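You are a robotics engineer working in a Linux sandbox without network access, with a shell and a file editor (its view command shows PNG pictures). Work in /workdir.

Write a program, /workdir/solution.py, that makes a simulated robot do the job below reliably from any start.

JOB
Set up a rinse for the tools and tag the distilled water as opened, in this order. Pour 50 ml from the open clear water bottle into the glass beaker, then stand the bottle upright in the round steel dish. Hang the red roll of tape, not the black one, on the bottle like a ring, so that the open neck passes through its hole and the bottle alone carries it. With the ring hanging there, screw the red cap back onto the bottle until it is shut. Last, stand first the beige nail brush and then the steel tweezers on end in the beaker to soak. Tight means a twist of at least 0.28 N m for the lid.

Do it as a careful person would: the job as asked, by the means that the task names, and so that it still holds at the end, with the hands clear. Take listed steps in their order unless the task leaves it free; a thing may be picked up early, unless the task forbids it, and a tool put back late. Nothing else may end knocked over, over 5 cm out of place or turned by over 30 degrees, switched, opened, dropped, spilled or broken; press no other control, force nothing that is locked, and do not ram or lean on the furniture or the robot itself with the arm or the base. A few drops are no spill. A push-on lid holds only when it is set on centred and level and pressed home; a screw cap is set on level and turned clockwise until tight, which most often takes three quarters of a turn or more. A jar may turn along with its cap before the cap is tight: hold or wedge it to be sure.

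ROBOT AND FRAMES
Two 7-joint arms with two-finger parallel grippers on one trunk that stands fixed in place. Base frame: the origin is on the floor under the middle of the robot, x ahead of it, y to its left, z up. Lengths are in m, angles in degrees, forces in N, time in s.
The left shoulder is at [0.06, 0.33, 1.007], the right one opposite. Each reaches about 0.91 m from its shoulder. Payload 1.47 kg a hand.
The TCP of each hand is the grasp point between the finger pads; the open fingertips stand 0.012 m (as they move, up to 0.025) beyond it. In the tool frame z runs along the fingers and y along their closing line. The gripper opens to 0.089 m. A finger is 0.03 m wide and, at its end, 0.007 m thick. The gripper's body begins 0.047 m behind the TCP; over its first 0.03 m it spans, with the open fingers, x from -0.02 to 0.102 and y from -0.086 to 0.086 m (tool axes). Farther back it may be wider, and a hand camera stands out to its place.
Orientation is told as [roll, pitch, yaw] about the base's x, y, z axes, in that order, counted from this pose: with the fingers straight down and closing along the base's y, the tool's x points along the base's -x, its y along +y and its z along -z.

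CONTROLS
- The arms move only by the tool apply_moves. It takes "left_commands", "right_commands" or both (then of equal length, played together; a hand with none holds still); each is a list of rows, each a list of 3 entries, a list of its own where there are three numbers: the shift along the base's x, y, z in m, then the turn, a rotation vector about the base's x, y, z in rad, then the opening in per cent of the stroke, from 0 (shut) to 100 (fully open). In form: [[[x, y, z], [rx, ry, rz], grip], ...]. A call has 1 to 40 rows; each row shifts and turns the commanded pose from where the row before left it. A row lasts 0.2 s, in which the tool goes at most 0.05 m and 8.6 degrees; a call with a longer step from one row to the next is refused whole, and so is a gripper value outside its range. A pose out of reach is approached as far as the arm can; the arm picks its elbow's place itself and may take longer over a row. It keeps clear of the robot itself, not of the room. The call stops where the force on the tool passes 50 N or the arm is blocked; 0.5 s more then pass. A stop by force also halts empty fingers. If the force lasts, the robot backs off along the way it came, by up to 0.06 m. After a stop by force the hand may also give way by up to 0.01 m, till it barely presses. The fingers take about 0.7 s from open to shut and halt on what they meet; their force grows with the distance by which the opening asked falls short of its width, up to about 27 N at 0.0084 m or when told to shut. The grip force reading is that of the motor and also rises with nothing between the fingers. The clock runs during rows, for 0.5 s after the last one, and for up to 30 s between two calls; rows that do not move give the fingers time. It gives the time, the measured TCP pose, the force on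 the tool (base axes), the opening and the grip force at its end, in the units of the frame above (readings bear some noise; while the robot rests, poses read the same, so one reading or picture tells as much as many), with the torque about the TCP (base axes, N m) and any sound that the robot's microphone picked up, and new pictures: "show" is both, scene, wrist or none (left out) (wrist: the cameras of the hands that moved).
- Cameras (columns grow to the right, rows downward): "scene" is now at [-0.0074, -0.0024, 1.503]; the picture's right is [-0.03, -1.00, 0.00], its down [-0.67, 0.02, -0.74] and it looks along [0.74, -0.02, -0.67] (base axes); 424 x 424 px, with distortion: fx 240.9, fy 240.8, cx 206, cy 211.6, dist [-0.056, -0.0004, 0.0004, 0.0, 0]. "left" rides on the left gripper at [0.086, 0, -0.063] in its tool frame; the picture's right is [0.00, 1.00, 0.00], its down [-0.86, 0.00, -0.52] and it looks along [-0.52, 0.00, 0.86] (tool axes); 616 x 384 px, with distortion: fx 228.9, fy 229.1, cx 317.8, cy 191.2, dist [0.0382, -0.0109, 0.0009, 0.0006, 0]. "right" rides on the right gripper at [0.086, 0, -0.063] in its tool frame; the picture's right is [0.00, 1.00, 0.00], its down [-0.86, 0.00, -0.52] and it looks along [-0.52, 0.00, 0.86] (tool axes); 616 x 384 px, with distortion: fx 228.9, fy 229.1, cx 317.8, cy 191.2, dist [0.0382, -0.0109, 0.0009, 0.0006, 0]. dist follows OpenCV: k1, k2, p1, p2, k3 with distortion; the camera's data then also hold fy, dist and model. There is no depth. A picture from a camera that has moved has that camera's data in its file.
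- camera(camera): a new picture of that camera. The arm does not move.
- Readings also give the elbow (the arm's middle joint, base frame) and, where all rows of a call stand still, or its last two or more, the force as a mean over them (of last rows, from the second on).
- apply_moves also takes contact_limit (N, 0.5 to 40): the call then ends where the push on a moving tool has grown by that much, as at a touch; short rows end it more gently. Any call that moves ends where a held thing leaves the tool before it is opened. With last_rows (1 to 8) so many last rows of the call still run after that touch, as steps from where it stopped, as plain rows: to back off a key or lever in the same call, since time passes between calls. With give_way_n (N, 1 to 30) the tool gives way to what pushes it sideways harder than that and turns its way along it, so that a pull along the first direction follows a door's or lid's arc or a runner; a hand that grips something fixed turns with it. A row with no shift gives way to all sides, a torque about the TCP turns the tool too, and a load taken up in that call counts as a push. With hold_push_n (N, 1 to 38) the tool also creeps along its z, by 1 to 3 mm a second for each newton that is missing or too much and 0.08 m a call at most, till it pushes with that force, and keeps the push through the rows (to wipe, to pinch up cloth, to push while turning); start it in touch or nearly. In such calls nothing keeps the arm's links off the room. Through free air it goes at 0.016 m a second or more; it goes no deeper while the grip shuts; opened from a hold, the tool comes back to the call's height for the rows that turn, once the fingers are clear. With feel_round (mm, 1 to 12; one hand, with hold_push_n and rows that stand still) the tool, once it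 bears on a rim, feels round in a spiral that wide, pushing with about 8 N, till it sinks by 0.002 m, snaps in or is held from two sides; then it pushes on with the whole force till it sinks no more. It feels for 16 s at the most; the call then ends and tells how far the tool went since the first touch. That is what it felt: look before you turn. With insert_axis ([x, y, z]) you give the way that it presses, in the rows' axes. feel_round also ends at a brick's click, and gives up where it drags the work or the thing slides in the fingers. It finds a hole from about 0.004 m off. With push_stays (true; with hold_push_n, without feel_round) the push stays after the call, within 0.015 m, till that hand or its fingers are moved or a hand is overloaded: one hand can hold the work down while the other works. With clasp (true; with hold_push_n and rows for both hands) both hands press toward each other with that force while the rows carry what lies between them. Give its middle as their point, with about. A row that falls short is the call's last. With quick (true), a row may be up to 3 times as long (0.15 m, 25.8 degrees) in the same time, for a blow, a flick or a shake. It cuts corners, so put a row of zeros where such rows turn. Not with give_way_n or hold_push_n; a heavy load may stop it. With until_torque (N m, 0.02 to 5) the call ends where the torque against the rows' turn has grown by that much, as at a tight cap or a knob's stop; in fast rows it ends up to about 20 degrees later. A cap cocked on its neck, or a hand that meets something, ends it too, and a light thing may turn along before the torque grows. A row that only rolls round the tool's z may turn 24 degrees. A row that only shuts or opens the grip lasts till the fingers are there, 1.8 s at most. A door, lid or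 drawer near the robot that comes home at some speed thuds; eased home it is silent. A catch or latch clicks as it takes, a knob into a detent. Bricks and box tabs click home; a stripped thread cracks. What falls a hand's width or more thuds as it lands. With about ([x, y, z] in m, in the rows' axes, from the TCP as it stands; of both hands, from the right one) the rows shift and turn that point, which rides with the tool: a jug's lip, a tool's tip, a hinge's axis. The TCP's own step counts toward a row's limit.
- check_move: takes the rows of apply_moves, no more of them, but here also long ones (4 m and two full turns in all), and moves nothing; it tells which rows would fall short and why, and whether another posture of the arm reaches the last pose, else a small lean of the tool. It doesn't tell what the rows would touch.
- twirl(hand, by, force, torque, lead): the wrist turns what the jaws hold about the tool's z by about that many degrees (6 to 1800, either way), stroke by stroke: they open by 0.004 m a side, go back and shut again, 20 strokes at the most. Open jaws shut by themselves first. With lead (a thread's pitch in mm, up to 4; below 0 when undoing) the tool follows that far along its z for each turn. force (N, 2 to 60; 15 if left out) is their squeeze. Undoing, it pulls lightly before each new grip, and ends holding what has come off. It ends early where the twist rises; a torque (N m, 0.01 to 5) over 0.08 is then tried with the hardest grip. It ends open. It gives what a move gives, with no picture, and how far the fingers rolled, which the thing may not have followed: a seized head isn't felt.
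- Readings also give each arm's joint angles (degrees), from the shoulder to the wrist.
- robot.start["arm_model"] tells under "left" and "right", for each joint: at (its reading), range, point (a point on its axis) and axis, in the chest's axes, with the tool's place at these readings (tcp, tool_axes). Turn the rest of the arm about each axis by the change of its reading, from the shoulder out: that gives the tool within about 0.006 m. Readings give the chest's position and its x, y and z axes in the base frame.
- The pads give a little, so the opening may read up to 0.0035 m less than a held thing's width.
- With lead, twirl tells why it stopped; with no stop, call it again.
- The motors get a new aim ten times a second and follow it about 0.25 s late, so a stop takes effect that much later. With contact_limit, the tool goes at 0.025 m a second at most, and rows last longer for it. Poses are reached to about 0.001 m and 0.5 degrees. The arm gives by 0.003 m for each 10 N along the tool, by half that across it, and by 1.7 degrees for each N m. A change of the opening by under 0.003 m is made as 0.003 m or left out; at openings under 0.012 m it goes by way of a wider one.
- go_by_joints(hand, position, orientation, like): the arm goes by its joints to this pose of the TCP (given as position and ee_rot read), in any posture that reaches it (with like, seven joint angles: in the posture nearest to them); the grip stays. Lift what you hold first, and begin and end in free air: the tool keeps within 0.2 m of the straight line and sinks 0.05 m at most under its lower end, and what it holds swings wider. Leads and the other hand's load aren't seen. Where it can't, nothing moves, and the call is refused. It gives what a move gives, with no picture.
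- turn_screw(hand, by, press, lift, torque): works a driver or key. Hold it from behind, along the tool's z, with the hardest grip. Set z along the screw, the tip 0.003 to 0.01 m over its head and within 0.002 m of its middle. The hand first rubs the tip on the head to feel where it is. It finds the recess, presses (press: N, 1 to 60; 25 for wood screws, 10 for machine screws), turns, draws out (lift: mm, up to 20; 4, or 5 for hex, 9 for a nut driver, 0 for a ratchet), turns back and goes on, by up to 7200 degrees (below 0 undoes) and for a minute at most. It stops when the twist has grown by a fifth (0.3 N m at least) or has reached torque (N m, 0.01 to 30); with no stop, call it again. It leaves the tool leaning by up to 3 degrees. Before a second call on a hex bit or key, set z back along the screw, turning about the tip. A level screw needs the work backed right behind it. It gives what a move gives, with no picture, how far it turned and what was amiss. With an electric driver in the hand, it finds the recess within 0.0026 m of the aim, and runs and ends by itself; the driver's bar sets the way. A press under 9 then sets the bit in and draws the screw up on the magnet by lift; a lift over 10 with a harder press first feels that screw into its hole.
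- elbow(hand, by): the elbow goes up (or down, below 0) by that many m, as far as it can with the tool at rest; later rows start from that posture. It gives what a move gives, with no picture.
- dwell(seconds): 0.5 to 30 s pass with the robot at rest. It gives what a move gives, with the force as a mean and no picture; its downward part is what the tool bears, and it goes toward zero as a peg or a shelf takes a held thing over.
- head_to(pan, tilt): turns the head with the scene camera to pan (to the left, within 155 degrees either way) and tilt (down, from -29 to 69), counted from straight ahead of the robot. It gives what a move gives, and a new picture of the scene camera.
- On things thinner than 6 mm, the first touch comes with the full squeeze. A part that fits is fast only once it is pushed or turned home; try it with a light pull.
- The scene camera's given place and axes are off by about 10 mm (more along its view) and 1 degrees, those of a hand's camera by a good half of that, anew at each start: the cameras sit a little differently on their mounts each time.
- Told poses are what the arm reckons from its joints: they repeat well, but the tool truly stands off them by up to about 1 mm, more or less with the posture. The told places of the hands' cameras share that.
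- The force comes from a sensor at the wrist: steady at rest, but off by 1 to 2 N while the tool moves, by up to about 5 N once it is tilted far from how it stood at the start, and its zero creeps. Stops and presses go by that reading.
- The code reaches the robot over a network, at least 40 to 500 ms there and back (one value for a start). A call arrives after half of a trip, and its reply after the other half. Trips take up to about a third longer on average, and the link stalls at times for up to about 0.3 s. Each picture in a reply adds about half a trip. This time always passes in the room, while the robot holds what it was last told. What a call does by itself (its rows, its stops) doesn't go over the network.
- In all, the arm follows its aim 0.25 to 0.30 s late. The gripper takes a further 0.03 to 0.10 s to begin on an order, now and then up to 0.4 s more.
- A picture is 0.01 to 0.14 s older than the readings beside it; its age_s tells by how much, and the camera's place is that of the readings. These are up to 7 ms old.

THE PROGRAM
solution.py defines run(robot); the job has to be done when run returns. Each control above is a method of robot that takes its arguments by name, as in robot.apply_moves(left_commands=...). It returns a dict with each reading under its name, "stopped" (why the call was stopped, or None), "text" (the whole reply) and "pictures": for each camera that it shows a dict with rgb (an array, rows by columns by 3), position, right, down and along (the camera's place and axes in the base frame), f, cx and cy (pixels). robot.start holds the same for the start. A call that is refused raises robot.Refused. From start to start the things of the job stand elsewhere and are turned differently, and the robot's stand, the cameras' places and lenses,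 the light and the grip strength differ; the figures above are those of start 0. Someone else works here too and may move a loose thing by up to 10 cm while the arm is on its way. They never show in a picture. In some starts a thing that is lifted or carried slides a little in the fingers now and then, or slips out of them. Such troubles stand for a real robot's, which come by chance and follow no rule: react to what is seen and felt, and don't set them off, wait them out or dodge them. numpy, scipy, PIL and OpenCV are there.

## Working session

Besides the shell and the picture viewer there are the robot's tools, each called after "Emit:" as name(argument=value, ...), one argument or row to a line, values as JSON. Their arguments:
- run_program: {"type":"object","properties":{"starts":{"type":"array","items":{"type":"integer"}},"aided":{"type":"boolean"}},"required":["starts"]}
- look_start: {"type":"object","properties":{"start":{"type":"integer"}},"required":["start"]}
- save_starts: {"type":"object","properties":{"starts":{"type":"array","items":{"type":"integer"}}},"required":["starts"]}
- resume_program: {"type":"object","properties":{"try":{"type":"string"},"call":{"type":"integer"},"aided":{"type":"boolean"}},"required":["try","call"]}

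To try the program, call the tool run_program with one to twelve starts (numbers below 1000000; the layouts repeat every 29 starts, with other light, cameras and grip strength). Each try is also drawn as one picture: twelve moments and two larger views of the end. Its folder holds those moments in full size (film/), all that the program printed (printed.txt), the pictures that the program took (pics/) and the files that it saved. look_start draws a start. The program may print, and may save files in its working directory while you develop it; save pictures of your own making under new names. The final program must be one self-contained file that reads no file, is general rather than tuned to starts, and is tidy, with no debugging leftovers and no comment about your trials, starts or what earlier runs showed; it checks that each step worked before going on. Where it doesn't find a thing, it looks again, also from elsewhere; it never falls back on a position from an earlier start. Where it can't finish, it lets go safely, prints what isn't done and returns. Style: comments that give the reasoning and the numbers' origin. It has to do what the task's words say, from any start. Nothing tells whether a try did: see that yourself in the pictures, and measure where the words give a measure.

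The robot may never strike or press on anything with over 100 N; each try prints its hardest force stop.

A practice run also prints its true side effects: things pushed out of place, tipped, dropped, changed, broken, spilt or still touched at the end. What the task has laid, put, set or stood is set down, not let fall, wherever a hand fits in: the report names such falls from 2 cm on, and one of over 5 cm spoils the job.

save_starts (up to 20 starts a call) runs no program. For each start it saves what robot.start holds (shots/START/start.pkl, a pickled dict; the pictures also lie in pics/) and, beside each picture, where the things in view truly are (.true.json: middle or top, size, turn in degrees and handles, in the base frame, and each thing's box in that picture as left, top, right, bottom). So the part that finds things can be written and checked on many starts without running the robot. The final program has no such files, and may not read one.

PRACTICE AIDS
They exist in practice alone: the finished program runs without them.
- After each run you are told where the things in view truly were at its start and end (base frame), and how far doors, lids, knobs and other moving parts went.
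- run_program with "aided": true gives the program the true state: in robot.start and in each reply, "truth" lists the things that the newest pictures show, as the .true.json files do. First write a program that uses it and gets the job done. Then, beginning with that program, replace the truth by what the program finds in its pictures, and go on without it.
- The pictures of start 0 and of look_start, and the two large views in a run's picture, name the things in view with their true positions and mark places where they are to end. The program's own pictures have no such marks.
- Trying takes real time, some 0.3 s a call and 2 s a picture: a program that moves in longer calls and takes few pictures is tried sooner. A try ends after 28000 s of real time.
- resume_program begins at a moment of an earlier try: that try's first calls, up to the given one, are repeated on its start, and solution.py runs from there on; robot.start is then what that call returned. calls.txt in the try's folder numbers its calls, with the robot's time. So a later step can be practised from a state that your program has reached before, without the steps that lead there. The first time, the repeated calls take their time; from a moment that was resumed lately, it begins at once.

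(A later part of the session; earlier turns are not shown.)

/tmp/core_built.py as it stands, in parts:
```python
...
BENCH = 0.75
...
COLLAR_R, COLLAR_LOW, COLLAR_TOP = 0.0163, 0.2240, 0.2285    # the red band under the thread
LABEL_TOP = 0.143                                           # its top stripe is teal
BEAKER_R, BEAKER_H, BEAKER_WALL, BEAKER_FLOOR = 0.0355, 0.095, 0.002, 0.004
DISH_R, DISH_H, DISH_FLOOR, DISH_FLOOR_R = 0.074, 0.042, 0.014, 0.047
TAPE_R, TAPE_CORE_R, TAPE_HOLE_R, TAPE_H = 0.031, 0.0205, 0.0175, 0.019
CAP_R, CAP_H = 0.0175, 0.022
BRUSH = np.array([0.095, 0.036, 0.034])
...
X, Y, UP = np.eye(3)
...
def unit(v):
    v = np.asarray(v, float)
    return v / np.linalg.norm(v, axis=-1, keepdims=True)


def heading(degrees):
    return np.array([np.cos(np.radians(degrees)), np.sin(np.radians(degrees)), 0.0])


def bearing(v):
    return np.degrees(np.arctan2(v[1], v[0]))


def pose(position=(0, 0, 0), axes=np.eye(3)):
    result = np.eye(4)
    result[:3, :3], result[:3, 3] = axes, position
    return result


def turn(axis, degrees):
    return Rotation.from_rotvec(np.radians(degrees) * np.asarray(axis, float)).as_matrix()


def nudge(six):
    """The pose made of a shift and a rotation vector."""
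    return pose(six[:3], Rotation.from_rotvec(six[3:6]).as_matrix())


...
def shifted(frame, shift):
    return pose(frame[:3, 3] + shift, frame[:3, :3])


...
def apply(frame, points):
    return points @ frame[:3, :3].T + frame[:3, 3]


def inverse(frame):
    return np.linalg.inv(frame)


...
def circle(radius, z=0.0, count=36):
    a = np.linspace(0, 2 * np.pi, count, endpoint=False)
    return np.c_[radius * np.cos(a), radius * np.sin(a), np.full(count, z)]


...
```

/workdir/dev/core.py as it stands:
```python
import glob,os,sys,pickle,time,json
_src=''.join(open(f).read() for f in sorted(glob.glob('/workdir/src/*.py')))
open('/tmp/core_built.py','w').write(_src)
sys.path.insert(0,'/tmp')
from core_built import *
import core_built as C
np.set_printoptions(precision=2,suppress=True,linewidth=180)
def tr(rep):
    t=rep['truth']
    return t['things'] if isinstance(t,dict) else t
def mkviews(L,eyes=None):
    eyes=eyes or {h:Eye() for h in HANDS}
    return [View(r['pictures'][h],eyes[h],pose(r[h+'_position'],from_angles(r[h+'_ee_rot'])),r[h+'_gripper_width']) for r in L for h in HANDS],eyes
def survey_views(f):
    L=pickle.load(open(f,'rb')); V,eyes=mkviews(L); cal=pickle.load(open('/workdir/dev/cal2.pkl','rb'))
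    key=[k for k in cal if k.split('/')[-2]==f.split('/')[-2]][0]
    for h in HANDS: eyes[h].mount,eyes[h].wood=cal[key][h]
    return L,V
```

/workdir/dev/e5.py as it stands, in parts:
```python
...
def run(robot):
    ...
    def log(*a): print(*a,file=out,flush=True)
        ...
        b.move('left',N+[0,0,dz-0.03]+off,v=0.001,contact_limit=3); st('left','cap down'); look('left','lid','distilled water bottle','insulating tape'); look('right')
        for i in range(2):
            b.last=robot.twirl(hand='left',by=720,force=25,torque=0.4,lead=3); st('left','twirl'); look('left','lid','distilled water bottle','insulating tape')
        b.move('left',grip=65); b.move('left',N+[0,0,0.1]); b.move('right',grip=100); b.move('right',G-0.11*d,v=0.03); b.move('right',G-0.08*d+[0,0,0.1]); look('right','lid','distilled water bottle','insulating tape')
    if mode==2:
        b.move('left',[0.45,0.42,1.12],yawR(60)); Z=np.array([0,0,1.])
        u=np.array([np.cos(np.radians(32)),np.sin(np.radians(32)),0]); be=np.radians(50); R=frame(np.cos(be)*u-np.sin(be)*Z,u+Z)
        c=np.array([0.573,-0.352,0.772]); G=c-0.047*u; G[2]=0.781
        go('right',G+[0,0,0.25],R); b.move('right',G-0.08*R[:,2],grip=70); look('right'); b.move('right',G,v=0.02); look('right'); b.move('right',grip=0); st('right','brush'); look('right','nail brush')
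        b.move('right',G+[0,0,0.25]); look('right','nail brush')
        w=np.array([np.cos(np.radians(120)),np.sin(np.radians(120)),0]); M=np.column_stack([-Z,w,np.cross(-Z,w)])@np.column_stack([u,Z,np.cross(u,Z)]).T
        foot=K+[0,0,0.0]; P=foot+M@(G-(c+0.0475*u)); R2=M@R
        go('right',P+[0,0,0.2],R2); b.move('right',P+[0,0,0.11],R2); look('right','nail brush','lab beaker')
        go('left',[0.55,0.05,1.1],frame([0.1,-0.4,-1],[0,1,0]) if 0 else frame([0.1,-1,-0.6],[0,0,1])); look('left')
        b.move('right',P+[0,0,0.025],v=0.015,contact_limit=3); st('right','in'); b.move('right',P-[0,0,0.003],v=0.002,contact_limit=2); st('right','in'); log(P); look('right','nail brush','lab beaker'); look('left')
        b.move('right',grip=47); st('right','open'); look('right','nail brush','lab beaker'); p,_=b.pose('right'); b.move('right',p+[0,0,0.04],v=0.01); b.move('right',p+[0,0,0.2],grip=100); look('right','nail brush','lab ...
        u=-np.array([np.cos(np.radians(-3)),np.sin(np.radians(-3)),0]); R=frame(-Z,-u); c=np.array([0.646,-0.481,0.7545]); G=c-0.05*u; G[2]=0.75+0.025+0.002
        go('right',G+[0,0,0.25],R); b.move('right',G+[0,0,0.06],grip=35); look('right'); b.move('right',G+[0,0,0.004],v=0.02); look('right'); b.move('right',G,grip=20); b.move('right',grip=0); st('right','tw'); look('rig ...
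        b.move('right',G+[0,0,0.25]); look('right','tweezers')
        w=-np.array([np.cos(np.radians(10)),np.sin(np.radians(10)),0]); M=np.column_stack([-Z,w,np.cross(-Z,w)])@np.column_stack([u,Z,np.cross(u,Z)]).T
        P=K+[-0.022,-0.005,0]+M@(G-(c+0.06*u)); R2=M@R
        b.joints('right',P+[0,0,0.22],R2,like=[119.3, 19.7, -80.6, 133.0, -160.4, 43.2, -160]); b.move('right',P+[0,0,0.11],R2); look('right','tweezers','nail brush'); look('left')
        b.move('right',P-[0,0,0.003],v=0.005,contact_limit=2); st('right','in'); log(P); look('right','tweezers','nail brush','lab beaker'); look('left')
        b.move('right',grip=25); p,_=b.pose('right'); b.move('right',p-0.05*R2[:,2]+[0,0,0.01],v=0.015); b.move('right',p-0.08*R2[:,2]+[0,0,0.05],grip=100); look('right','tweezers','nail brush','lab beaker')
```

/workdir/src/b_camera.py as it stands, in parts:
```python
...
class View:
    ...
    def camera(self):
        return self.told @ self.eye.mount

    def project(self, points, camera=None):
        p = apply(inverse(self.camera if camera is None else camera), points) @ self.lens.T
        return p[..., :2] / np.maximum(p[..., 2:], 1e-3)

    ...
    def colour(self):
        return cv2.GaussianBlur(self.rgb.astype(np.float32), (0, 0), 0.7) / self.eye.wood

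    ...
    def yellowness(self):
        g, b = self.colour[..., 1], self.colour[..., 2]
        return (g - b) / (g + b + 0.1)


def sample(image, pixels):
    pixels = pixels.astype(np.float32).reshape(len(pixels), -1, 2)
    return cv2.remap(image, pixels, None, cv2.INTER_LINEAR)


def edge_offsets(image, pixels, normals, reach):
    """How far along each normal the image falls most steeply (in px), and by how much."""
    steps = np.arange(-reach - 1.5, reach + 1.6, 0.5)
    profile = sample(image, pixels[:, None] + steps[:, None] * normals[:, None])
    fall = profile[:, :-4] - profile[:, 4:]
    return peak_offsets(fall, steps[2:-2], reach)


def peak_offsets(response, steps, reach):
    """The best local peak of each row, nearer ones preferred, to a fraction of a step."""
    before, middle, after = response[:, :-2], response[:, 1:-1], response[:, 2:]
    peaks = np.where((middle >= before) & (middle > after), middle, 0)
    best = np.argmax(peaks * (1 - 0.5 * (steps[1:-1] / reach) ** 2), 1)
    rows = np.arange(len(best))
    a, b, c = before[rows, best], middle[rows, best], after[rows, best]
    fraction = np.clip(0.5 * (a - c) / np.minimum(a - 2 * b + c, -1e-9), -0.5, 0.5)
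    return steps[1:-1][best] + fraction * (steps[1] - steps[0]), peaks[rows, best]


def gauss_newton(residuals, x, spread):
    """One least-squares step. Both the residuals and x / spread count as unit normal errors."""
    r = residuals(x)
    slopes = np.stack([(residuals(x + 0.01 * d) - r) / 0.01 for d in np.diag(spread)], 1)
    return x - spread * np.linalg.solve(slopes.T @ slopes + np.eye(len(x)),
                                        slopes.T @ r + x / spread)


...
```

View /workdir/v/a.png

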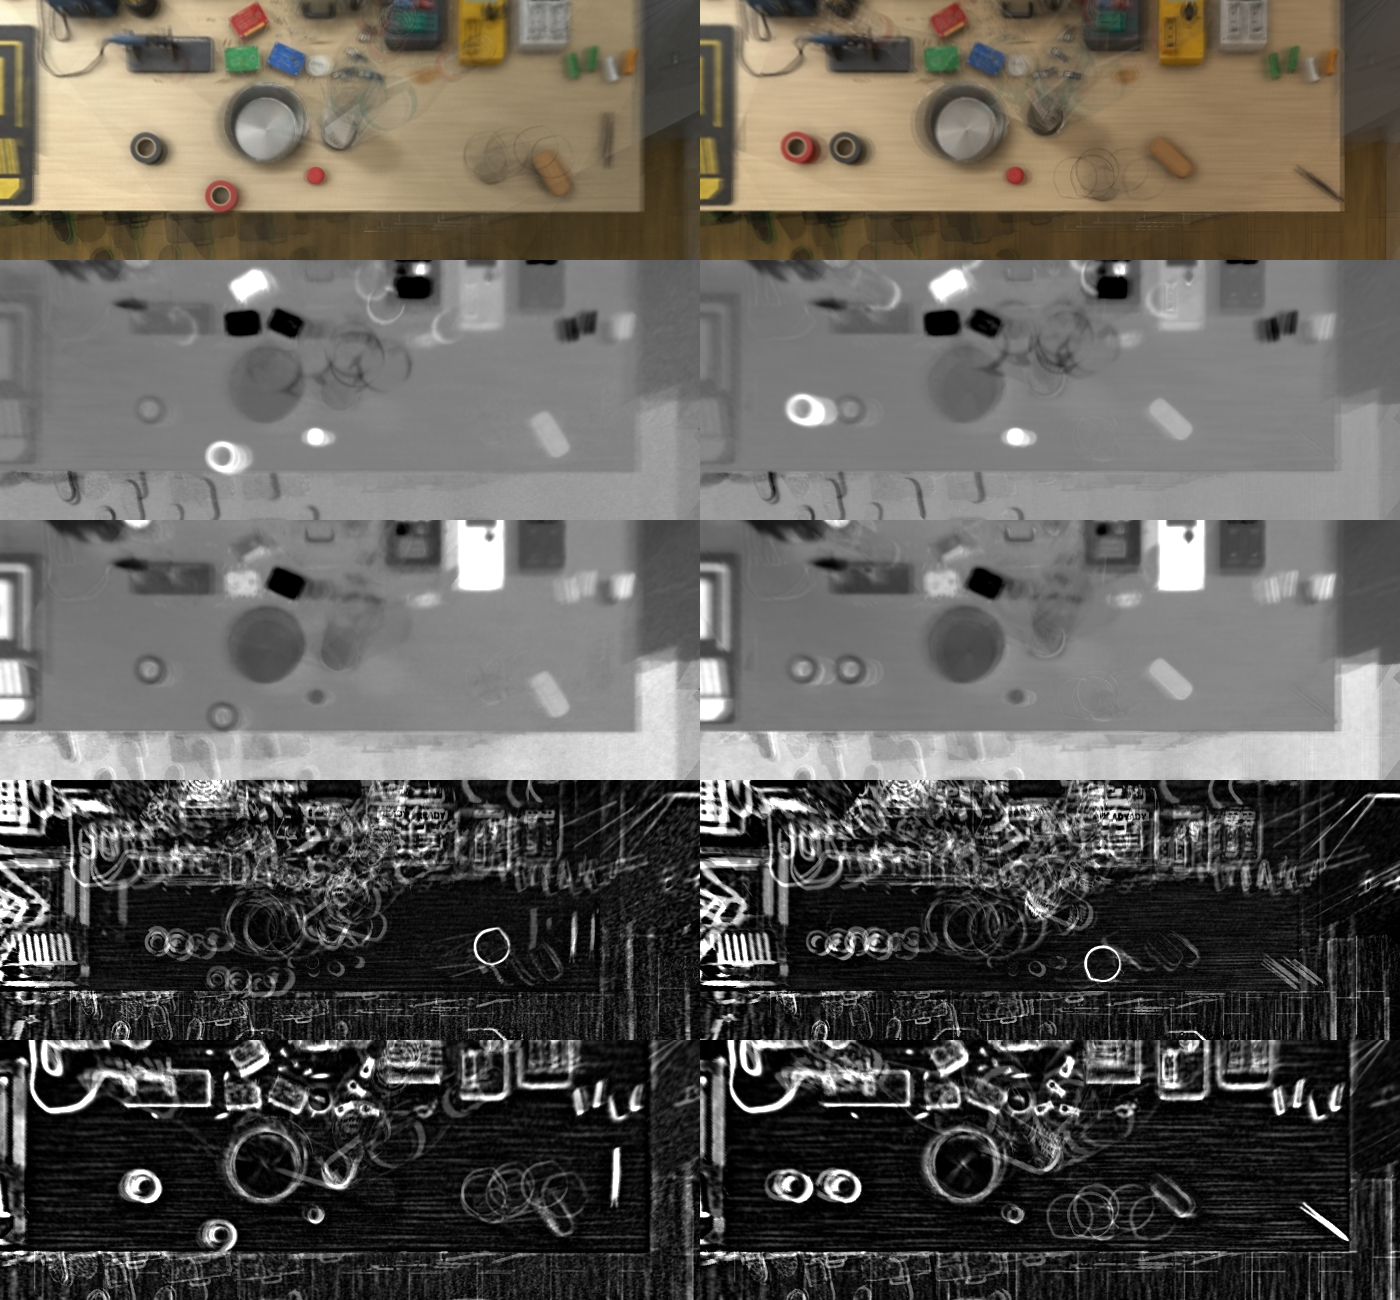

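```bash
cd /workdir && python - <<'E'
s=open('src/b_camera.py').read()
s=s.replace("""        return (g - b) / (g + b + 0.1)

""","""        return (g - b) / (g + b + 0.1)

    @cached_property
    def red_level(self):
        \"\"\"Unlike the ratio above this is linear, so a blurred edge stays in its place.\"\"\"
        return self.colour[..., 0] - self.colour[..., 1]

    @cached_property
    def warm_level(self):
        return self.colour[..., 0] - self.colour[..., 2]

    @cached_property
    def thin_dark(self):
        \"\"\"By what share a line of up to 9 px is darker than its surroundings.\"\"\"
        around = cv2.morphologyEx(self.grey, cv2.MORPH_CLOSE,
                                  cv2.getStructuringElement(cv2.MORPH_ELLIPSE, (9, 9)))
        return (around - self.grey) / (around + 0.05)

""")
s=s.replace('''def peak_offsets(''','''def line_offsets(image, pixels, normals, reach):
    """How far along each normal the middle of a bright line lies (in px), and its strength."""
    steps = np.arange(-reach - 1, reach + 1.1, 0.5)
    profile = sample(image, pixels[:, None] + steps[:, None] * normals[:, None])
    return peak_offsets((profile[:, :-2] + profile[:, 1:-1] + profile[:, 2:]) / 3,
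                        steps[1:-1], reach)


def peak_offsets(''')
open('src/b_camera.py','w').write(s)
E
cat > src/c_find.py <<'E'

# ------------------------------------------------------------------------------ finding things
# A thing is found in two steps. Its cues are correlated with a map of the bench, made from all
# views at the cue's height; then its outlines are fitted to the edges in each picture.

def ramp(value, low, high):
    return np.clip((value - low) / (high - low), 0, 1)


# Against the bench's colour, red things have a redness near 0.5, the label's stripe -0.5 and the
# brush 0.13. Steel has a yellowness near -0.1, the brush 0.12 and the floor over 0.2.
def red(view):
    return ramp(view.redness, 0.2, 0.35)


def teal(view):
    return ramp(-view.redness, 0.13, 0.25)


def steel(view):
    return ramp(-view.yellowness, 0.03, 0.07) * ramp(-abs(view.redness), -0.16, -0.11)


def beige(view):
    return (ramp(view.redness, 0.05, 0.09) * ramp(-view.redness, -0.28, -0.21)
            * ramp(view.yellowness, 0.02, 0.06) * ramp(view.redness - view.yellowness, -0.1, -0.05))


def streak(view):
    return ramp(view.thin_dark, 0.05, 0.25)


def bare(view):
    tint = np.maximum(abs(view.redness), abs(view.yellowness))
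    return ramp(-tint, -0.06, -0.035) * ramp(view.grey, 0.35, 0.5) * (1 - streak(view))


def cluttered(view):
    return 1 - bare(view)


def ring(inner, outer):
    return lambda u, v: (np.hypot(u, v) >= inner) & (np.hypot(u, v) <= outer)


def slab(length, width):
    return lambda u, v: (abs(u) <= length / 2) & (abs(v) <= width / 2)


def border(length, width, thickness):
    return lambda u, v: (slab(length + 2 * thickness, width + 2 * thickness)(u, v)
                         & ~slab(length, width)(u, v))


def cylinder(radius, low, top):
    return np.vstack([circle(radius, low), circle(radius, top)])


def rounded(length, width, radius, z):
    arc = circle(radius, z, 20) @ turn(UP, 9)
    return arc + np.sign(arc) * [length / 2 - radius, width / 2 - radius, 0]


@dataclass(eq=False)
class Outline:
    """The silhouette of a convex body, as an edge or as a line in one of a View's images."""
    body: np.ndarray
    image: str
    contrast: float          # the least that counts; below 0 where the image rises outward
    search: callable = edge_offsets


@dataclass(eq=False)
class Kind:
    name: str
    cues: list               # (weight, feature, height, region); the weighted means add up
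    outlines: list
    long: bool = False       # has a heading, along its x


BOTTLE = Kind('bottle', [
    (1.0, red, COLLAR_TOP - 0.002, ring(0.013, 0.018)),
    (-0.7, red, COLLAR_TOP - 0.002, ring(0.024, 0.030)),
    (0.7, teal, LABEL_TOP - 0.004, ring(0.035, 0.040)),
    (-0.7, teal, LABEL_TOP - 0.004, ring(0.050, 0.056))],
    [Outline(cylinder(COLLAR_R, COLLAR_LOW, COLLAR_TOP), 'red_level', 0.05)])
BEAKER = Kind('beaker', [
    (1.2, streak, BEAKER_H - 0.001, ring(0.033, 0.036)),
    (-0.6, streak, BEAKER_H - 0.001, ring(0.025, 0.029)),
    (-0.6, streak, BEAKER_H - 0.001, ring(0.041, 0.045))],
    [Outline(circle(0.0345, BEAKER_H - 0.001), 'thin_dark', 0.08, line_offsets)])
DISH = Kind('dish', [
    (1.0, steel, DISH_H - 0.01, ring(0, 0.064)),
    (-1.0, steel, DISH_H - 0.01, ring(0.082, 0.095))],
    [Outline(np.vstack([circle(DISH_R, DISH_H - 0.001, 60), circle(0.055)]), 'warm_level', -0.02)])
TAPE = Kind('red tape', [
    (1.0, red, TAPE_H, ring(0.023, 0.029)),
    (-1.0, red, TAPE_H, ring(0, 0.015)),
    (-0.5, red, TAPE_H, ring(0.046, 0.052))],
    [Outline(cylinder(TAPE_R, 0, TAPE_H), 'red_level', 0.05),
     Outline(circle(TAPE_CORE_R, TAPE_H), 'red_level', -0.05)])
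CAP = Kind('cap', [
    (1.0, red, CAP_H, ring(0, 0.015)),
    (-1.5, red, CAP_H, ring(0.027, 0.034))],
    [Outline(cylinder(CAP_R, 0, CAP_H), 'red_level', 0.05)])
NAIL_BRUSH = Kind('nail brush', [
    (1.0, beige, BRUSH[2] - 0.004, slab(0.088, 0.030)),
    (-1.0, beige, BRUSH[2] - 0.004, border(0.105, 0.048, 0.008))],
    [Outline(np.vstack([rounded(0.095, 0.036, 0.011, z) for z in (0.021, 0.030)]
                       + [rounded(0.089, 0.030, 0.008, BRUSH[2])]), 'red_level', 0.02)], long=True)
STEEL_TWEEZERS = Kind('tweezers', [
    (1.0, streak, 0.004, slab(0.112, 0.007)),
    (-1.0, cluttered, 0.004, border(0.136, 0.030, 0.008))],
    [Outline(np.array([[x, side * y, z] for x, y, low, top in
                       ((-0.06, 0.0012, 0, 0.009), (0.02, 0.0042, 0, 0.009), (0.06, 0.0055, 0.004, 0.005))
                       for side in (1, -1) for z in (low, top)]), 'grey', -0.04)], long=True)

CELL = 0.002
WHOLE_BENCH = np.array([[0.40, -0.66], [0.88, 0.76]])        # as far as the hands can work


def bench_map(views, feature, height, area):
    """A feature on a level plane, averaged over the views, and where it was seen at all."""
    columns, rows = np.ceil((area[1] - area[0]) / CELL).astype(int)
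    cells = np.array([[CELL, 0, area[0, 0]], [0, CELL, area[0, 1]], [0, 0, height], [0, 0, 1]])
    grid = np.stack([*np.meshgrid(np.arange(columns), np.arange(rows)),
                     np.ones((rows, columns))], -1).astype(np.float32)
    total, weights = np.zeros((2, rows, columns), np.float32)
    for view in views:
        warp = view.lens @ inverse(view.camera)[:3] @ cells
        value, clear = (cv2.warpPerspective(image, warp, (columns, rows),
                                            flags=cv2.INTER_LINEAR | cv2.WARP_INVERSE_MAP)
                        for image in (feature(view), view.clear))
        depth = grid @ warp[2].astype(np.float32)
        weight = clear * (depth > 0.02) / np.maximum(depth, 0.1) ** 2     # near views are sharper
        total += value * weight
        weights += weight
    return total / (weights + 1e-6), (weights > 0.5).astype(np.float32)


def candidates(kind, views, area, floor=BENCH, count=3):
    """The poses within the area at which the kind's cues fit best, with their scores."""
    area = area + [[-0.1], [0.1]]
    maps = {key: bench_map(views, key[0], floor + key[1], area)
            for key in {cue[1:3] for cue in kind.cues}}
    x, y = np.meshgrid(*[np.arange(-48, 49) * CELL] * 2)
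    headings, scores = np.arange(0, 180, 6) if kind.long else [0], []
    for angle in headings:
        c, s, _ = heading(angle)
        score = 0
        for weight, feature, height, region in kind.cues:
            kernel = region(c * x + s * y, c * y - s * x).astype(np.float32)
            value, seen = (cv2.filter2D(image, -1, kernel / kernel.sum())
                           for image in maps[feature, height])
            score = score + weight * value / np.maximum(seen, 0.7)
        scores.append(score[50:-50, 50:-50])
    best, which = np.max(scores, 0), np.argmax(scores, 0)
    found = []
    for _ in range(count):
        row, column = np.unravel_index(np.argmax(best), best.shape)
        place = area[0] + 0.1 + CELL * np.array([column, row])
        found.append((best[row, column], pose([*place, floor], turn(UP, headings[which[row, column]]))))
        cv2.circle(best, (int(column), int(row)), 20, -1, -1)
    return found


def silhouette(view, body):
    """Points along the outline that a convex body shows, their pixels and outward normals."""
    pixels = view.project(body)
    hull = cv2.convexHull(pixels.astype(np.float32), returnPoints=False)[:, 0]
    a, b = hull, np.roll(hull, -1)
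    lengths = np.linalg.norm(pixels[b] - pixels[a], axis=1)
    ends = np.cumsum(lengths)
    marks = np.linspace(0, ends[-1], int(np.clip(ends[-1] / 3, 24, 100)), endpoint=False)
    side = np.searchsorted(ends, marks, 'right')
    share = 1 - (ends[side] - marks) / lengths[side]
    points = body[a[side]] + share[:, None] * (body[b[side]] - body[a[side]])
    normals = unit(pixels[b[side]] - pixels[a[side]])[:, ::-1] * [1, -1]
    return points, view.project(points), normals


def fit(kind, views, guess, spread, about=None, slack=0.006):
    """Fit a thing's outlines to the pictures, starting up to `slack` off.

    `spread` is how far the pose may differ from the guess (shifts, then turns in rad) in the
    frame `about`. Returns the pose and the share of the visible outline that was found on it.
    """
    about = guess if about is None else about
    x, support = np.zeros(6), 0.0

    def change(x):
        return about @ nudge(x) @ inverse(about)

    for share in (1, 0.6, 0.3, 0.15, 0):
        now, sightings, hits, shown = change(x) @ guess, [], 0.0, 1e-6
        for view in views:
            for outline in kind.outlines:
                body = apply(now, outline.body)
                depth = apply(inverse(view.camera), body)[:, 2]
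                if depth.min() < 0.015:
                    continue
                points, pixels, normals = silhouette(view, body)
                scale = view.lens[0, 0] / depth.mean()                   # px to the metre
                reach = round(max(2.5, min(slack * share * scale, 25)) * 2) / 2
                visible = np.min([sample(view.clear, pixels + d * normals)[:, 0]
                                  for d in (-2, 2)], 0) > 0.99
                image = np.sign(outline.contrast) * getattr(view, outline.image)
                offsets, strength = outline.search(image.astype(np.float32), pixels, normals, reach)
                found = visible & (strength > abs(outline.contrast))
                trust = found / np.sqrt(1 + (offsets / (0.35 * reach)) ** 2)
                sightings.append((view, apply(inverse(change(x)), points),
                                  pixels + offsets[:, None] * normals, normals * trust[:, None]))
                hits += scale * (found & (abs(offsets) < max(1.5, 0.001 * scale))).sum()
                shown += scale * visible.sum()
        if not sightings or hits == 0:
            return guess, 0.0
        x = gauss_newton(lambda x: np.concatenate(
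            [((view.project(apply(change(x), points)) - target) * normals).sum(1)
             for view, points, target, normals in sightings]), x, np.maximum(spread, 1e-6))
        support = hits / shown
    return change(x) @ guess, support


def standing(kind):
    """The spread of a thing that rests on a level surface."""
    return np.array([0.01, 0.01, 0, 0, 0, 0.1 * kind.long])


def find(kind, views, area=WHOLE_BENCH, floor=BENCH):
    """Where the thing stands, or None: both its cues and its outlines have to be there."""
    best, best_merit = None, 0.0
    for score, guess in candidates(kind, views, area, floor):
        if score < 0.25:
            continue
        ends = [guess, guess @ pose(axes=turn(UP, 180))] if kind is STEEL_TWEEZERS else [guess]
        for end in ends:
            place, support = fit(kind, views, end, standing(kind))
            if support > 0.4 and score * support > best_merit:
                best, best_merit = place, score * support
    return best

E
cat > dev/t12.py <<'E'
from core import *
NAMES={BOTTLE:'distilled water bottle',BEAKER:'beaker',DISH:'parts dish',TAPE:'insulating tape',CAP:'lid',NAIL_BRUSH:'nail brush',STEEL_TWEEZERS:'tweezers'}
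R={k:[] for k in NAMES}
for f in sorted(glob.glob('../runs/006*/log.pkl')):
    L,V=survey_views(f); V=V[2:]; T=[t for r in L for t in tr(r)]
    for k,n in NAMES.items():
        t0=time.time(); c=candidates(k,V,WHOLE_BENCH); p=find(k,V); dt=(time.time()-t0)/2
        fs=[fit(k,V,g,standing(k))[1] for s,g in c]
        tt=[t for t in T if t['name']==n]
        if p is None or not tt: R[k].append(f"{f[-10:-8]} None {tt[:1]} {np.array([s for s,g in c])} {np.array(fs)}"); continue
        t=min(tt,key=lambda t:np.linalg.norm(np.array(t.get('centre',t.get('top')))[:2]-p[:2,3]))
        e=(p[:2,3]-np.array(t.get('centre',t.get('top')))[:2])*1000; dy=(bearing(p[:3,0])-t['yaw']+180)%360-180
        R[k].append(f"{f[-10:-8]} e={e.round(1)} {dy*k.long:.0f} sc={np.array([s for s,g in c])} sup={np.array(fs)} {dt:.2f}s")
for k in R: print(k.name); print('\n'.join(R[k]))
E
cd dev; python t12.py
```

```text
bottle
29 e=[-3.4  1.6] -0 sc=[0.5  0.38 0.29] sup=[0.22 0.26 0.66] 0.31s
30 None [{'name': 'distilled water bottle', 'centre': [0.538, -0.078, 0.871], 'size': [0.076, 0.076, 0.243], 'yaw': -71.0, 'tilt': 0, 'foot_top_z': [0.75, 0.993]}] [0.46 0.37 0.22] [0.21 0.37 0.23]
31 e=[ 154.7 -691. ] -0 sc=[0.44 0.35 0.26] sup=[0.21 0.46 0.  ] 0.27s
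32 None [{'name': 'distilled water bottle', 'centre': [0.567, -0.057, 0.871], 'size': [0.076, 0.076, 0.243], 'yaw': 170.0, 'tilt': 0, 'foot_top_z': [0.75, 0.993]}] [0.57 0.44 0.25] [0.   0.25 0.  ]
33 None [{'name': 'distilled water bottle', 'centre': [0.565, -0.025, 0.871], 'size': [0.076, 0.076, 0.243], 'yaw': 39.0, 'tilt': 0, 'foot_top_z': [0.75, 0.993]}] [0.51 0.41 0.25] [0.25 0.39 0.18]
34 e=[ 232.3 -612.3] 0 sc=[0.56 0.26 0.23] sup=[0.54 0.33 0.  ] 0.21s
35 None [{'name': 'distilled water bottle', 'centre': [0.559, -0.009, 0.871], 'size': [0.076, 0.076, 0.243], 'yaw': 107.0, 'tilt': 0, 'foot_top_z': [0.75, 0.993]}] [0.54 0.16 0.16] [0.4  0.32 0.13]
36 e=[ 140.2 -669.1] 0 sc=[0.55 0.45 0.29] sup=[0.5  0.33 0.51] 0.28s
37 e=[-2.6  2.3] -0 sc=[0.46 0.29 0.25] sup=[0.25 0.21 0.57] 0.29s
38 e=[ 211.6 -583.3] 0 sc=[0.61 0.39 0.28] sup=[0.5 0.5 0. ] 0.24s
39 None [{'name': 'distilled water bottle', 'centre': [0.645, -0.04, 0.871], 'size': [0.076, 0.076, 0.243], 'yaw': -133.0, 'tilt': 0, 'foot_top_z': [0.75, 0.993]}] [0.45 0.27 0.2 ] [0.27 0.2  0.24]
40 None [{'name': 'distilled water bottle', 'centre': [0.637, 0.005, 0.871], 'size': [0.076, 0.076, 0.243], 'yaw': 38.0, 'tilt': 0, 'foot_top_z': [0.75, 0.993]}] [0.47 0.45 0.28] [0.25 0.13 0.25]
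beaker
29 e=[-0.3 -0.2] -0 sc=[0.68 0.34 0.32] sup=[0.87 0.43 0.59] 0.25s
30 e=[1.1 1.7] 0 sc=[0.71 0.32 0.27] sup=[0.86 0.37 0.59] 0.24s
31 e=[ 1.1 -0.6] 0 sc=[0.62 0.46 0.24] sup=[0.84 0.63 0.25] 0.22s
32 e=[ 1.  -2.4] -0 sc=[0.56 0.31 0.3 ] sup=[0.85 0.63 0.85] 0.24s
33 None [] [0.71 0.34 0.26] [0.85 0.61 0.28]
34 e=[ 0.7 -2.2] -0 sc=[0.85 0.35 0.31] sup=[0.92 0.6  0.71] 0.17s
35 e=[ 2.2 -1.2] -0 sc=[0.63 0.34 0.3 ] sup=[0.85 0.47 0.65] 0.23s
36 e=[0.6 1.2] 0 sc=[0.87 0.3  0.24] sup=[0.91 0.49 0.61] 0.20s
37 e=[ 1.9 -1. ] -0 sc=[0.86 0.3  0.3 ] sup=[0.96 0.64 0.52] 0.23s
38 e=[ 1.5 -1.7] 0 sc=[0.75 0.31 0.3 ] sup=[0.91 0.65 0.61] 0.21s
39 e=[ 1.7 -2.6] -0 sc=[0.69 0.39 0.35] sup=[0.89 0.57 0.54] 0.21s
40 e=[ 2.  -1.7] -0 sc=[0.66 0.3  0.29] sup=[0.86 0.42 0.61] 0.22s
dish
29 e=[2.3 2.2] 0 sc=[0.86 0.77 0.49] sup=[0.55 0.21 0.18] 0.23s
30 e=[3.4 3.2] 0 sc=[0.87 0.77 0.49] sup=[0.49 0.16 0.19] 0.23s
31 e=[1.3 2.9] -0 sc=[0.92 0.75 0.48] sup=[0.65 0.23 0.16] 0.21s
32 e=[3.9 1.5] 0 sc=[0.87 0.76 0.49] sup=[0.57 0.22 0.13] 0.21s
33 e=[1.6 4.4] -0 sc=[0.95 0.77 0.49] sup=[0.61 0.19 0.12] 0.32s
34 e=[ 1.7 -0.4] 0 sc=[0.85 0.77 0.49] sup=[0.63 0.23 0.13] 0.15s
35 e=[4.8 2. ] 0 sc=[0.93 0.78 0.5 ] sup=[0.58 0.16 0.13] 0.21s
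36 e=[2.4 2.5] 0 sc=[0.88 0.76 0.47] sup=[0.59 0.23 0.18] 0.20s
37 e=[3.4 3. ] -0 sc=[0.91 0.76 0.49] sup=[0.57 0.2  0.16] 0.20s
38 e=[2.3 0.9] -0 sc=[0.96 0.51 0.46] sup=[0.63 0.2  0.14] 0.17s
39 e=[0.2 1. ] 0 sc=[0.9  0.75 0.48] sup=[0.7  0.25 0.13] 0.17s
40 e=[ 0.9 -0.3] 0 sc=[0.83 0.76 0.48] sup=[0.69 0.21 0.21] 0.18s
red tape
29 e=[0.8 0.1] 0 sc=[0.68 0.18 0.15] sup=[0.94 0.17 0.05] 0.21s
30 e=[1.  1.3] -0 sc=[0.5  0.18 0.14] sup=[0.94 0.15 0.18] 0.18s
31 e=[2.  0.4] -0 sc=[0.31 0.18 0.17] sup=[0.98 0.14 0.12] 0.19s
32 e=[1.9 0.7] 0 sc=[0.67 0.19 0.14] sup=[0.96 0.16 0.03] 0.19s
33 e=[1.7 2.9] 0 sc=[0.5  0.18 0.16] sup=[0.98 0.14 0.12] 0.29s
34 e=[ 1.2 -0.7] 0 sc=[0.58 0.17 0.15] sup=[0.96 0.04 0.16] 0.13s
35 e=[2.7 0.7] -0 sc=[0.6  0.17 0.14] sup=[0.88 0.21 0.16] 0.19s
36 e=[1.6 2.2] 0 sc=[0.55 0.17 0.15] sup=[0.99 0.14 0.06] 0.18s
37 e=[1.8 1.2] 0 sc=[0.82 0.17 0.15] sup=[0.98 0.15 0.1 ] 0.21s
38 e=[ 2.  -0.8] -0 sc=[0.49 0.14 0.13] sup=[0.95 0.05 0.06] 0.16s
39 e=[0.8 0.3] 0 sc=[0.87 0.17 0.16] sup=[0.97 0.13 0.14] 0.13s
40 e=[1.5 0.3] -0 sc=[0.72 0.18 0.15] sup=[0.99 0.18 0.07] 0.17s
cap
29 e=[-0.2 -0.5] 0 sc=[0.79 0.54 0.24] sup=[0.7  0.42 0.14] 0.18s
30 e=[0.7 1.4] 0 sc=[0.68 0.53 0.34] sup=[0.7  0.22 0.21] 0.18s
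31 e=[0.8 0.3] 0 sc=[0.76 0.57 0.39] sup=[0.73 0.42 0.4 ] 0.19s
32 e=[1.8 1.1] 0 sc=[0.66 0.55 0.24] sup=[0.65 0.27 0.15] 0.16s
33 e=[0.5 0.2] 0 sc=[0.78 0.56 0.47] sup=[0.84 0.48 0.22] 0.30s
34 e=[ 0.5 -1. ] 0 sc=[0.76 0.55 0.33] sup=[0.84 0.29 0.21] 0.13s
35 e=[0.9 0.1] 0 sc=[0.69 0.54 0.3 ] sup=[0.62 0.33 0.19] 0.20s
36 e=[0.3 1. ] 0 sc=[0.8  0.55 0.51] sup=[0.72 0.41 0.26] 0.19s
37 e=[ 0.7 -0.7] 0 sc=[0.78 0.52 0.41] sup=[0.81 0.41 0.2 ] 0.18s
38 e=[ 1.2 -0.5] 0 sc=[0.64 0.37 0.06] sup=[0.81 0.22 0.03] 0.13s
39 e=[ 1.  -0.4] 0 sc=[0.83 0.55 0.42] sup=[0.83 0.38 0.26] 0.20s
40 e=[ 0.7 -0.6] 0 sc=[0.8  0.52 0.38] sup=[0.82 0.21 0.15] 0.17s
nail brush
29 e=[-0.4  0.8] 180 sc=[0.68 0.28 0.28] sup=[0.95 0.47 0.49] 1.79s
30 e=[0.8 2. ] -180 sc=[0.66 0.28 0.26] sup=[0.93 0.43 0.38] 1.71s
31 e=[ 1.3 -0.4] -180 sc=[0.35 0.18 0.16] sup=[0.98 0.25 0.5 ] 1.75s
32 e=[ 0.6 -0.5] 1 sc=[0.66 0.38 0.35] sup=[0.93 0.45 0.54] 1.81s
33 e=[ 0.8 -0.5] -1 sc=[0.67 0.31 0.27] sup=[0.95 0.33 0.26] 2.96s
34 e=[ 0.4 -2.2] -180 sc=[0.73 0.35 0.35] sup=[0.97 0.5  0.56] 1.39s
35 e=[1.  0.1] 1 sc=[0.74 0.34 0.29] sup=[0.95 0.52 0.45] 1.82s
36 e=[0.5 0.4] -0 sc=[0.68 0.33 0.27] sup=[0.97 0.44 0.46] 1.72s
37 e=[ 1.3 -1.4] -180 sc=[0.63 0.27 0.24] sup=[0.93 0.47 0.46] 1.31s
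38 e=[-0.  -0.9] 179 sc=[0.62 0.25 0.22] sup=[0.9  0.26 0.26] 1.52s
39 e=[ 0.8 -1.9] -0 sc=[0.67 0.3  0.28] sup=[0.91 0.39 0.41] 1.82s
40 e=[ 1.1 -1.2] -180 sc=[0.75 0.4  0.37] sup=[0.99 0.47 0.52] 1.67s
tweezers
29 e=[-0.8  0.1] 0 sc=[0.88 0.58 0.56] sup=[0.94 0.56 0.49] 2.10s
30 e=[0.  1.6] 0 sc=[0.7  0.56 0.47] sup=[0.77 0.59 0.47] 2.02s
31 e=[ 1.1 -1.7] -0 sc=[0.65 0.5  0.49] sup=[0.8  0.53 0.44] 1.94s
32 e=[4.  1.7] -0 sc=[0.59 0.48 0.46] sup=[0.53 0.48 0.69] 1.95s
33 e=[ 0.3 -1.9] -0 sc=[0.83 0.57 0.51] sup=[0.95 0.49 0.74] 1.73s
34 e=[194.8 668.6] 89 sc=[0.58 0.49 0.44] sup=[0.47 0.51 0.54] 1.46s
35 e=[ 1.2 -2.3] -0 sc=[0.77 0.59 0.5 ] sup=[0.92 0.53 0.58] 1.91s
36 e=[4.1 6.1] -0 sc=[0.73 0.56 0.42] sup=[0.91 0.54 0.62] 1.83s
37 e=[23.5  0.1] -0 sc=[0.71 0.46 0.35] sup=[0.68 0.47 0.65] 1.71s
38 e=[  9.1 -16.3] 0 sc=[0.72 0.62 0.49] sup=[0.79 0.57 0.51] 1.69s
39 e=[1.9 4.3] -1 sc=[0.56 0.54 0.47] sup=[0.52 0.63 0.49] 1.78s
40 e=[0.8 2.3] 0 sc=[0.73 0.55 0.48] sup=[0.78 0.57 0.64] 1.81s
```

```bash
cd /workdir/dev && cat >> core.py <<'E'
NAMES={BOTTLE:'distilled water bottle',BEAKER:'beaker',DISH:'parts dish',TAPE:'insulating tape',CAP:'lid',NAIL_BRUSH:'nail brush',STEEL_TWEEZERS:'tweezers'}
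def overlay(v,kind,p,size=260,pad=1.5,label=''):
    B=np.vstack([apply(p,o.body) for o in kind.outlines])
    if apply(inverse(v.camera),B)[:,2].min()<0.015: return np.zeros((size,size,3),np.uint8)
    uv=v.project(B); c=(uv.min(0)+uv.max(0))/2; r=np.ptp(uv,axis=0).max()/2*pad; s=size/(2*r)
    M=np.array([[s,0,size/2-s*c[0]],[0,s,size/2-s*c[1]]]); im=cv2.warpAffine(v.rgb,M,(size,size),flags=cv2.INTER_CUBIC)
    for o in kind.outlines:
        for q in silhouette(v,apply(p,o.body))[1]: cv2.circle(im,tuple(((q@M[:,:2].T+M[:,2])*16).astype(int)),12,(0,255,0),-1,cv2.LINE_AA,4)
    cv2.putText(im,label,(2,12),0,0.4,(255,255,0)); return im
def sheet(ims,cols,path='/workdir/v/a.png'):
    ims=list(ims)
    while len(ims)%cols: ims.append(np.zeros_like(ims[0]))
    cv2.imwrite(path,np.vstack([np.hstack(ims[i:i+cols]) for i in range(0,len(ims),cols)])[...,::-1])
def true_pose(T,k,near=None):
    tt=[t for t in T if t['name']==NAMES[k] and (k is not TAPE or t['size'][0]>0.058)]
    if not tt: return None
    t=tt[0]; return pose([*t.get('centre',t.get('top'))[:2],BENCH],turn(UP,t['yaw']))
E
cat > t13.py <<'E'
from core import *
ims=[]
for n in (29,34):
    L,V=survey_views(f'../runs/006_start{n}/log.pkl'); V=V[2:]; T=[t for r in L for t in tr(r)]
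    for k in (BOTTLE,DISH,CAP,STEEL_TWEEZERS):
        p=true_pose(T,k); c=apply(p,k.outlines[0].body.mean(0))
        ok=[v for v in V if sample(v.clear,v.project(c[None]))[0,0]>0.9]; ok.sort(key=lambda v:np.linalg.norm(v.camera[:3,3]-c))
        ims+=[overlay(v,k,p) for v in (ok*3)[:3]]
sheet(ims,6)
E
python t13.py
```

```text
(no output)
```

View /workdir/v/a.png

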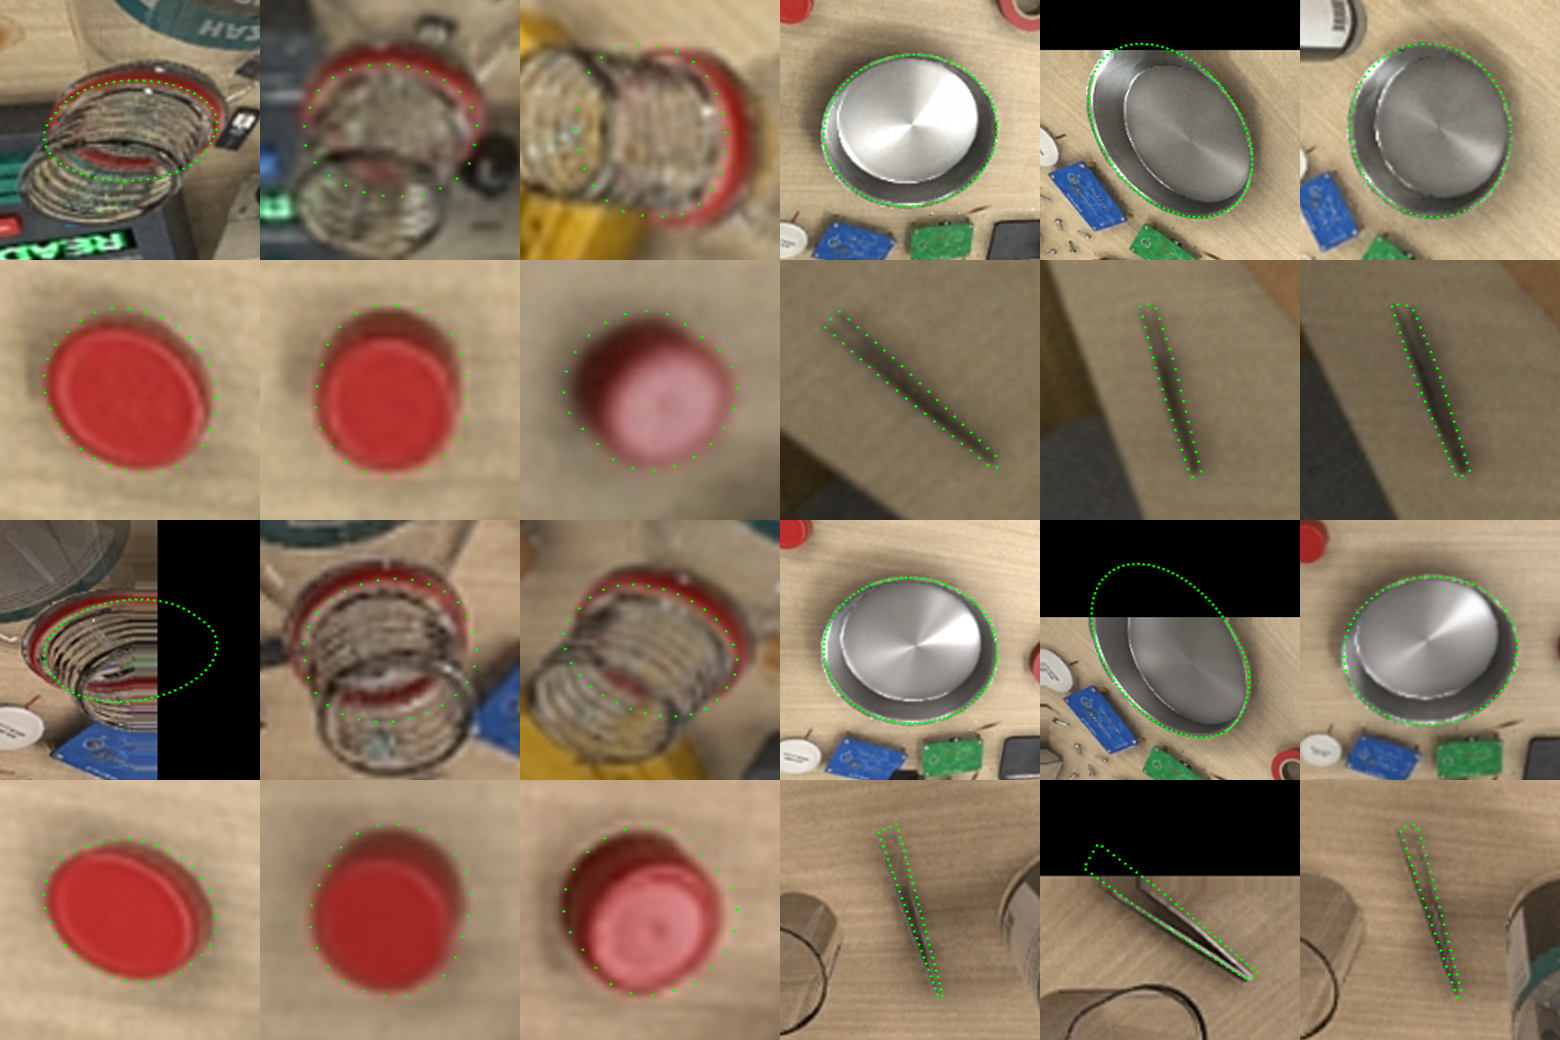

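```bash
cd /workdir/dev && cat > t14.py <<'E'
from core import *
from scipy.optimize import minimize
D=[]
for f in sorted(glob.glob('../runs/006*/log.pkl')):
    L,V=survey_views(f); D.append((V[2:],[t for r in L for t in tr(r)]))
def offs(kind,V,p):
    out=[]
    for v in V:
        for o in kind.outlines:
            b=apply(p,o.body); d=apply(inverse(v.camera),b)[:,2]
            if d.min()<0.015: continue
            pts,px,n=silhouette(v,b); vis=sample(v.clear,px)[:,0]>0.99
            of,st=o.search((np.sign(o.contrast)*getattr(v,o.image)).astype(np.float32),px,n,4); ok=vis&(st>abs(o.contrast))
            out.append((v,o,apply(inverse(p),pts)[ok],(px+of[:,None]*n)[ok],n[ok],st[ok]))
    return out
def tune(k,make,x0,morph):
    x=np.array(x0,float)
    for it in range(4):
        kind=make(x); S=[]; P=[]; sup=[]
        for V,T in D:
            p=true_pose(T,k)
            if p is None: continue
            p2,s=fit(kind,V,p,standing(k),slack=0.003); S.append(offs(kind,V,p2)); P.append(p2); sup.append(s)
        from scipy.optimize import least_squares
        def res(y):
            r=[]
            for i,(s,p) in enumerate(zip(S,P)):
                q=shifted(p,[y[len(x)+2*i]/1000,y[len(x)+2*i+1]/1000,0])
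                for v,o,pts,t,n,st in s:
                    if len(pts): r.append(((v.project(apply(q,morph(pts,x,x+y[:len(x)]/1000,kind.outlines.index(o))))-t)*n).sum(1))
            return np.r_[np.concatenate(r),y*0.05]
        o=least_squares(res,np.zeros(len(x)+2*len(P)),loss='cauchy',f_scale=0.7,max_nfev=8); x=x+o.x[:len(x)]/1000
    print(k.name,x*1000,np.round(sup,2),'strength',np.percentile(np.concatenate([a[5] for s in S for a in s]),[10,50,90]))
def cyl(p,a,b,i):
    q=p.copy(); q[:,:2]*=b[0]/a[0]; q[:,2]=np.interp(p[:,2],a[1:3],b[1:3]); return q
tune(BOTTLE,lambda x:Kind('',[],[Outline(cylinder(*x),'red_level',0.05)]),[0.016,0.2185,0.223],cyl)
tune(CAP,lambda x:Kind('',[],[Outline(cylinder(*x),'red_level',0.05)]),[0.017,0.0,0.022],cyl)
tune(TAPE,lambda x:Kind('',[],[Outline(cylinder(*x),'red_level',0.05)]),[0.031,0.0,0.019],cyl)
def cir(p,a,b,i):
    q=p.copy(); q[:,:2]*=b[0]/a[0]; q[:,2]=b[1]; return q
tune(TAPE,lambda x:Kind('',[],[Outline(circle(*x),'red_level',-0.05)]),[0.0205,0.019],cir)
tune(BEAKER,lambda x:Kind('',[],[Outline(circle(*x),'thin_dark',0.08,line_offsets)]),[0.0345,0.094],cir)
tune(DISH,lambda x:Kind('',[],[Outline(circle(*x,60),'warm_level',-0.02)]),[0.074,0.041],cir)
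tune(DISH,lambda x:Kind('',[],[Outline(circle(*x,60),'yellowness',-0.02)]),[0.074,0.041],cir)
E
python t14.py
```

```text
bottle [ 17.44 219.87 222.65] [0.77 0.5  0.67 0.7  0.76 0.75 0.74 0.67 0.72 0.8  0.77 0.52] strength [0.08 0.18 0.27]
cap [16.04  0.74 21.16] [0.95 0.86 1.   0.86 1.   0.91 0.84 0.93 0.99 0.9  0.98 0.97] strength [0.15 0.26 0.35]
red tape [30.38  1.28 19.9 ] [0.98 0.9  0.99 0.98 0.98 0.95 0.87 0.98 0.99 0.95 0.96 1.  ] strength [0.14 0.24 0.31]
red tape [20.54 19.17] [1.   1.   1.   1.   1.   1.   0.94 1.   1.   1.   1.   1.  ] strength [0.21 0.26 0.32]
beaker [34.68 94.83] [0.9  0.9  0.85 0.87 0.92 0.87 0.92 0.97 0.89 0.88 0.9 ] strength [0.14 0.26 0.44]
dish [75.76 42.86] [0.87 0.92 0.92 0.88 0.96 0.89 0.93 0.87 0.93 0.95 0.89 0.85] strength [0.06 0.11 0.25]
dish [75.71 40.82] [0.88 0.92 0.89 0.89 0.94 0.93 0.91 0.91 0.91 0.93 0.9  0.9 ] strength [0.03 0.04 0.07]
```

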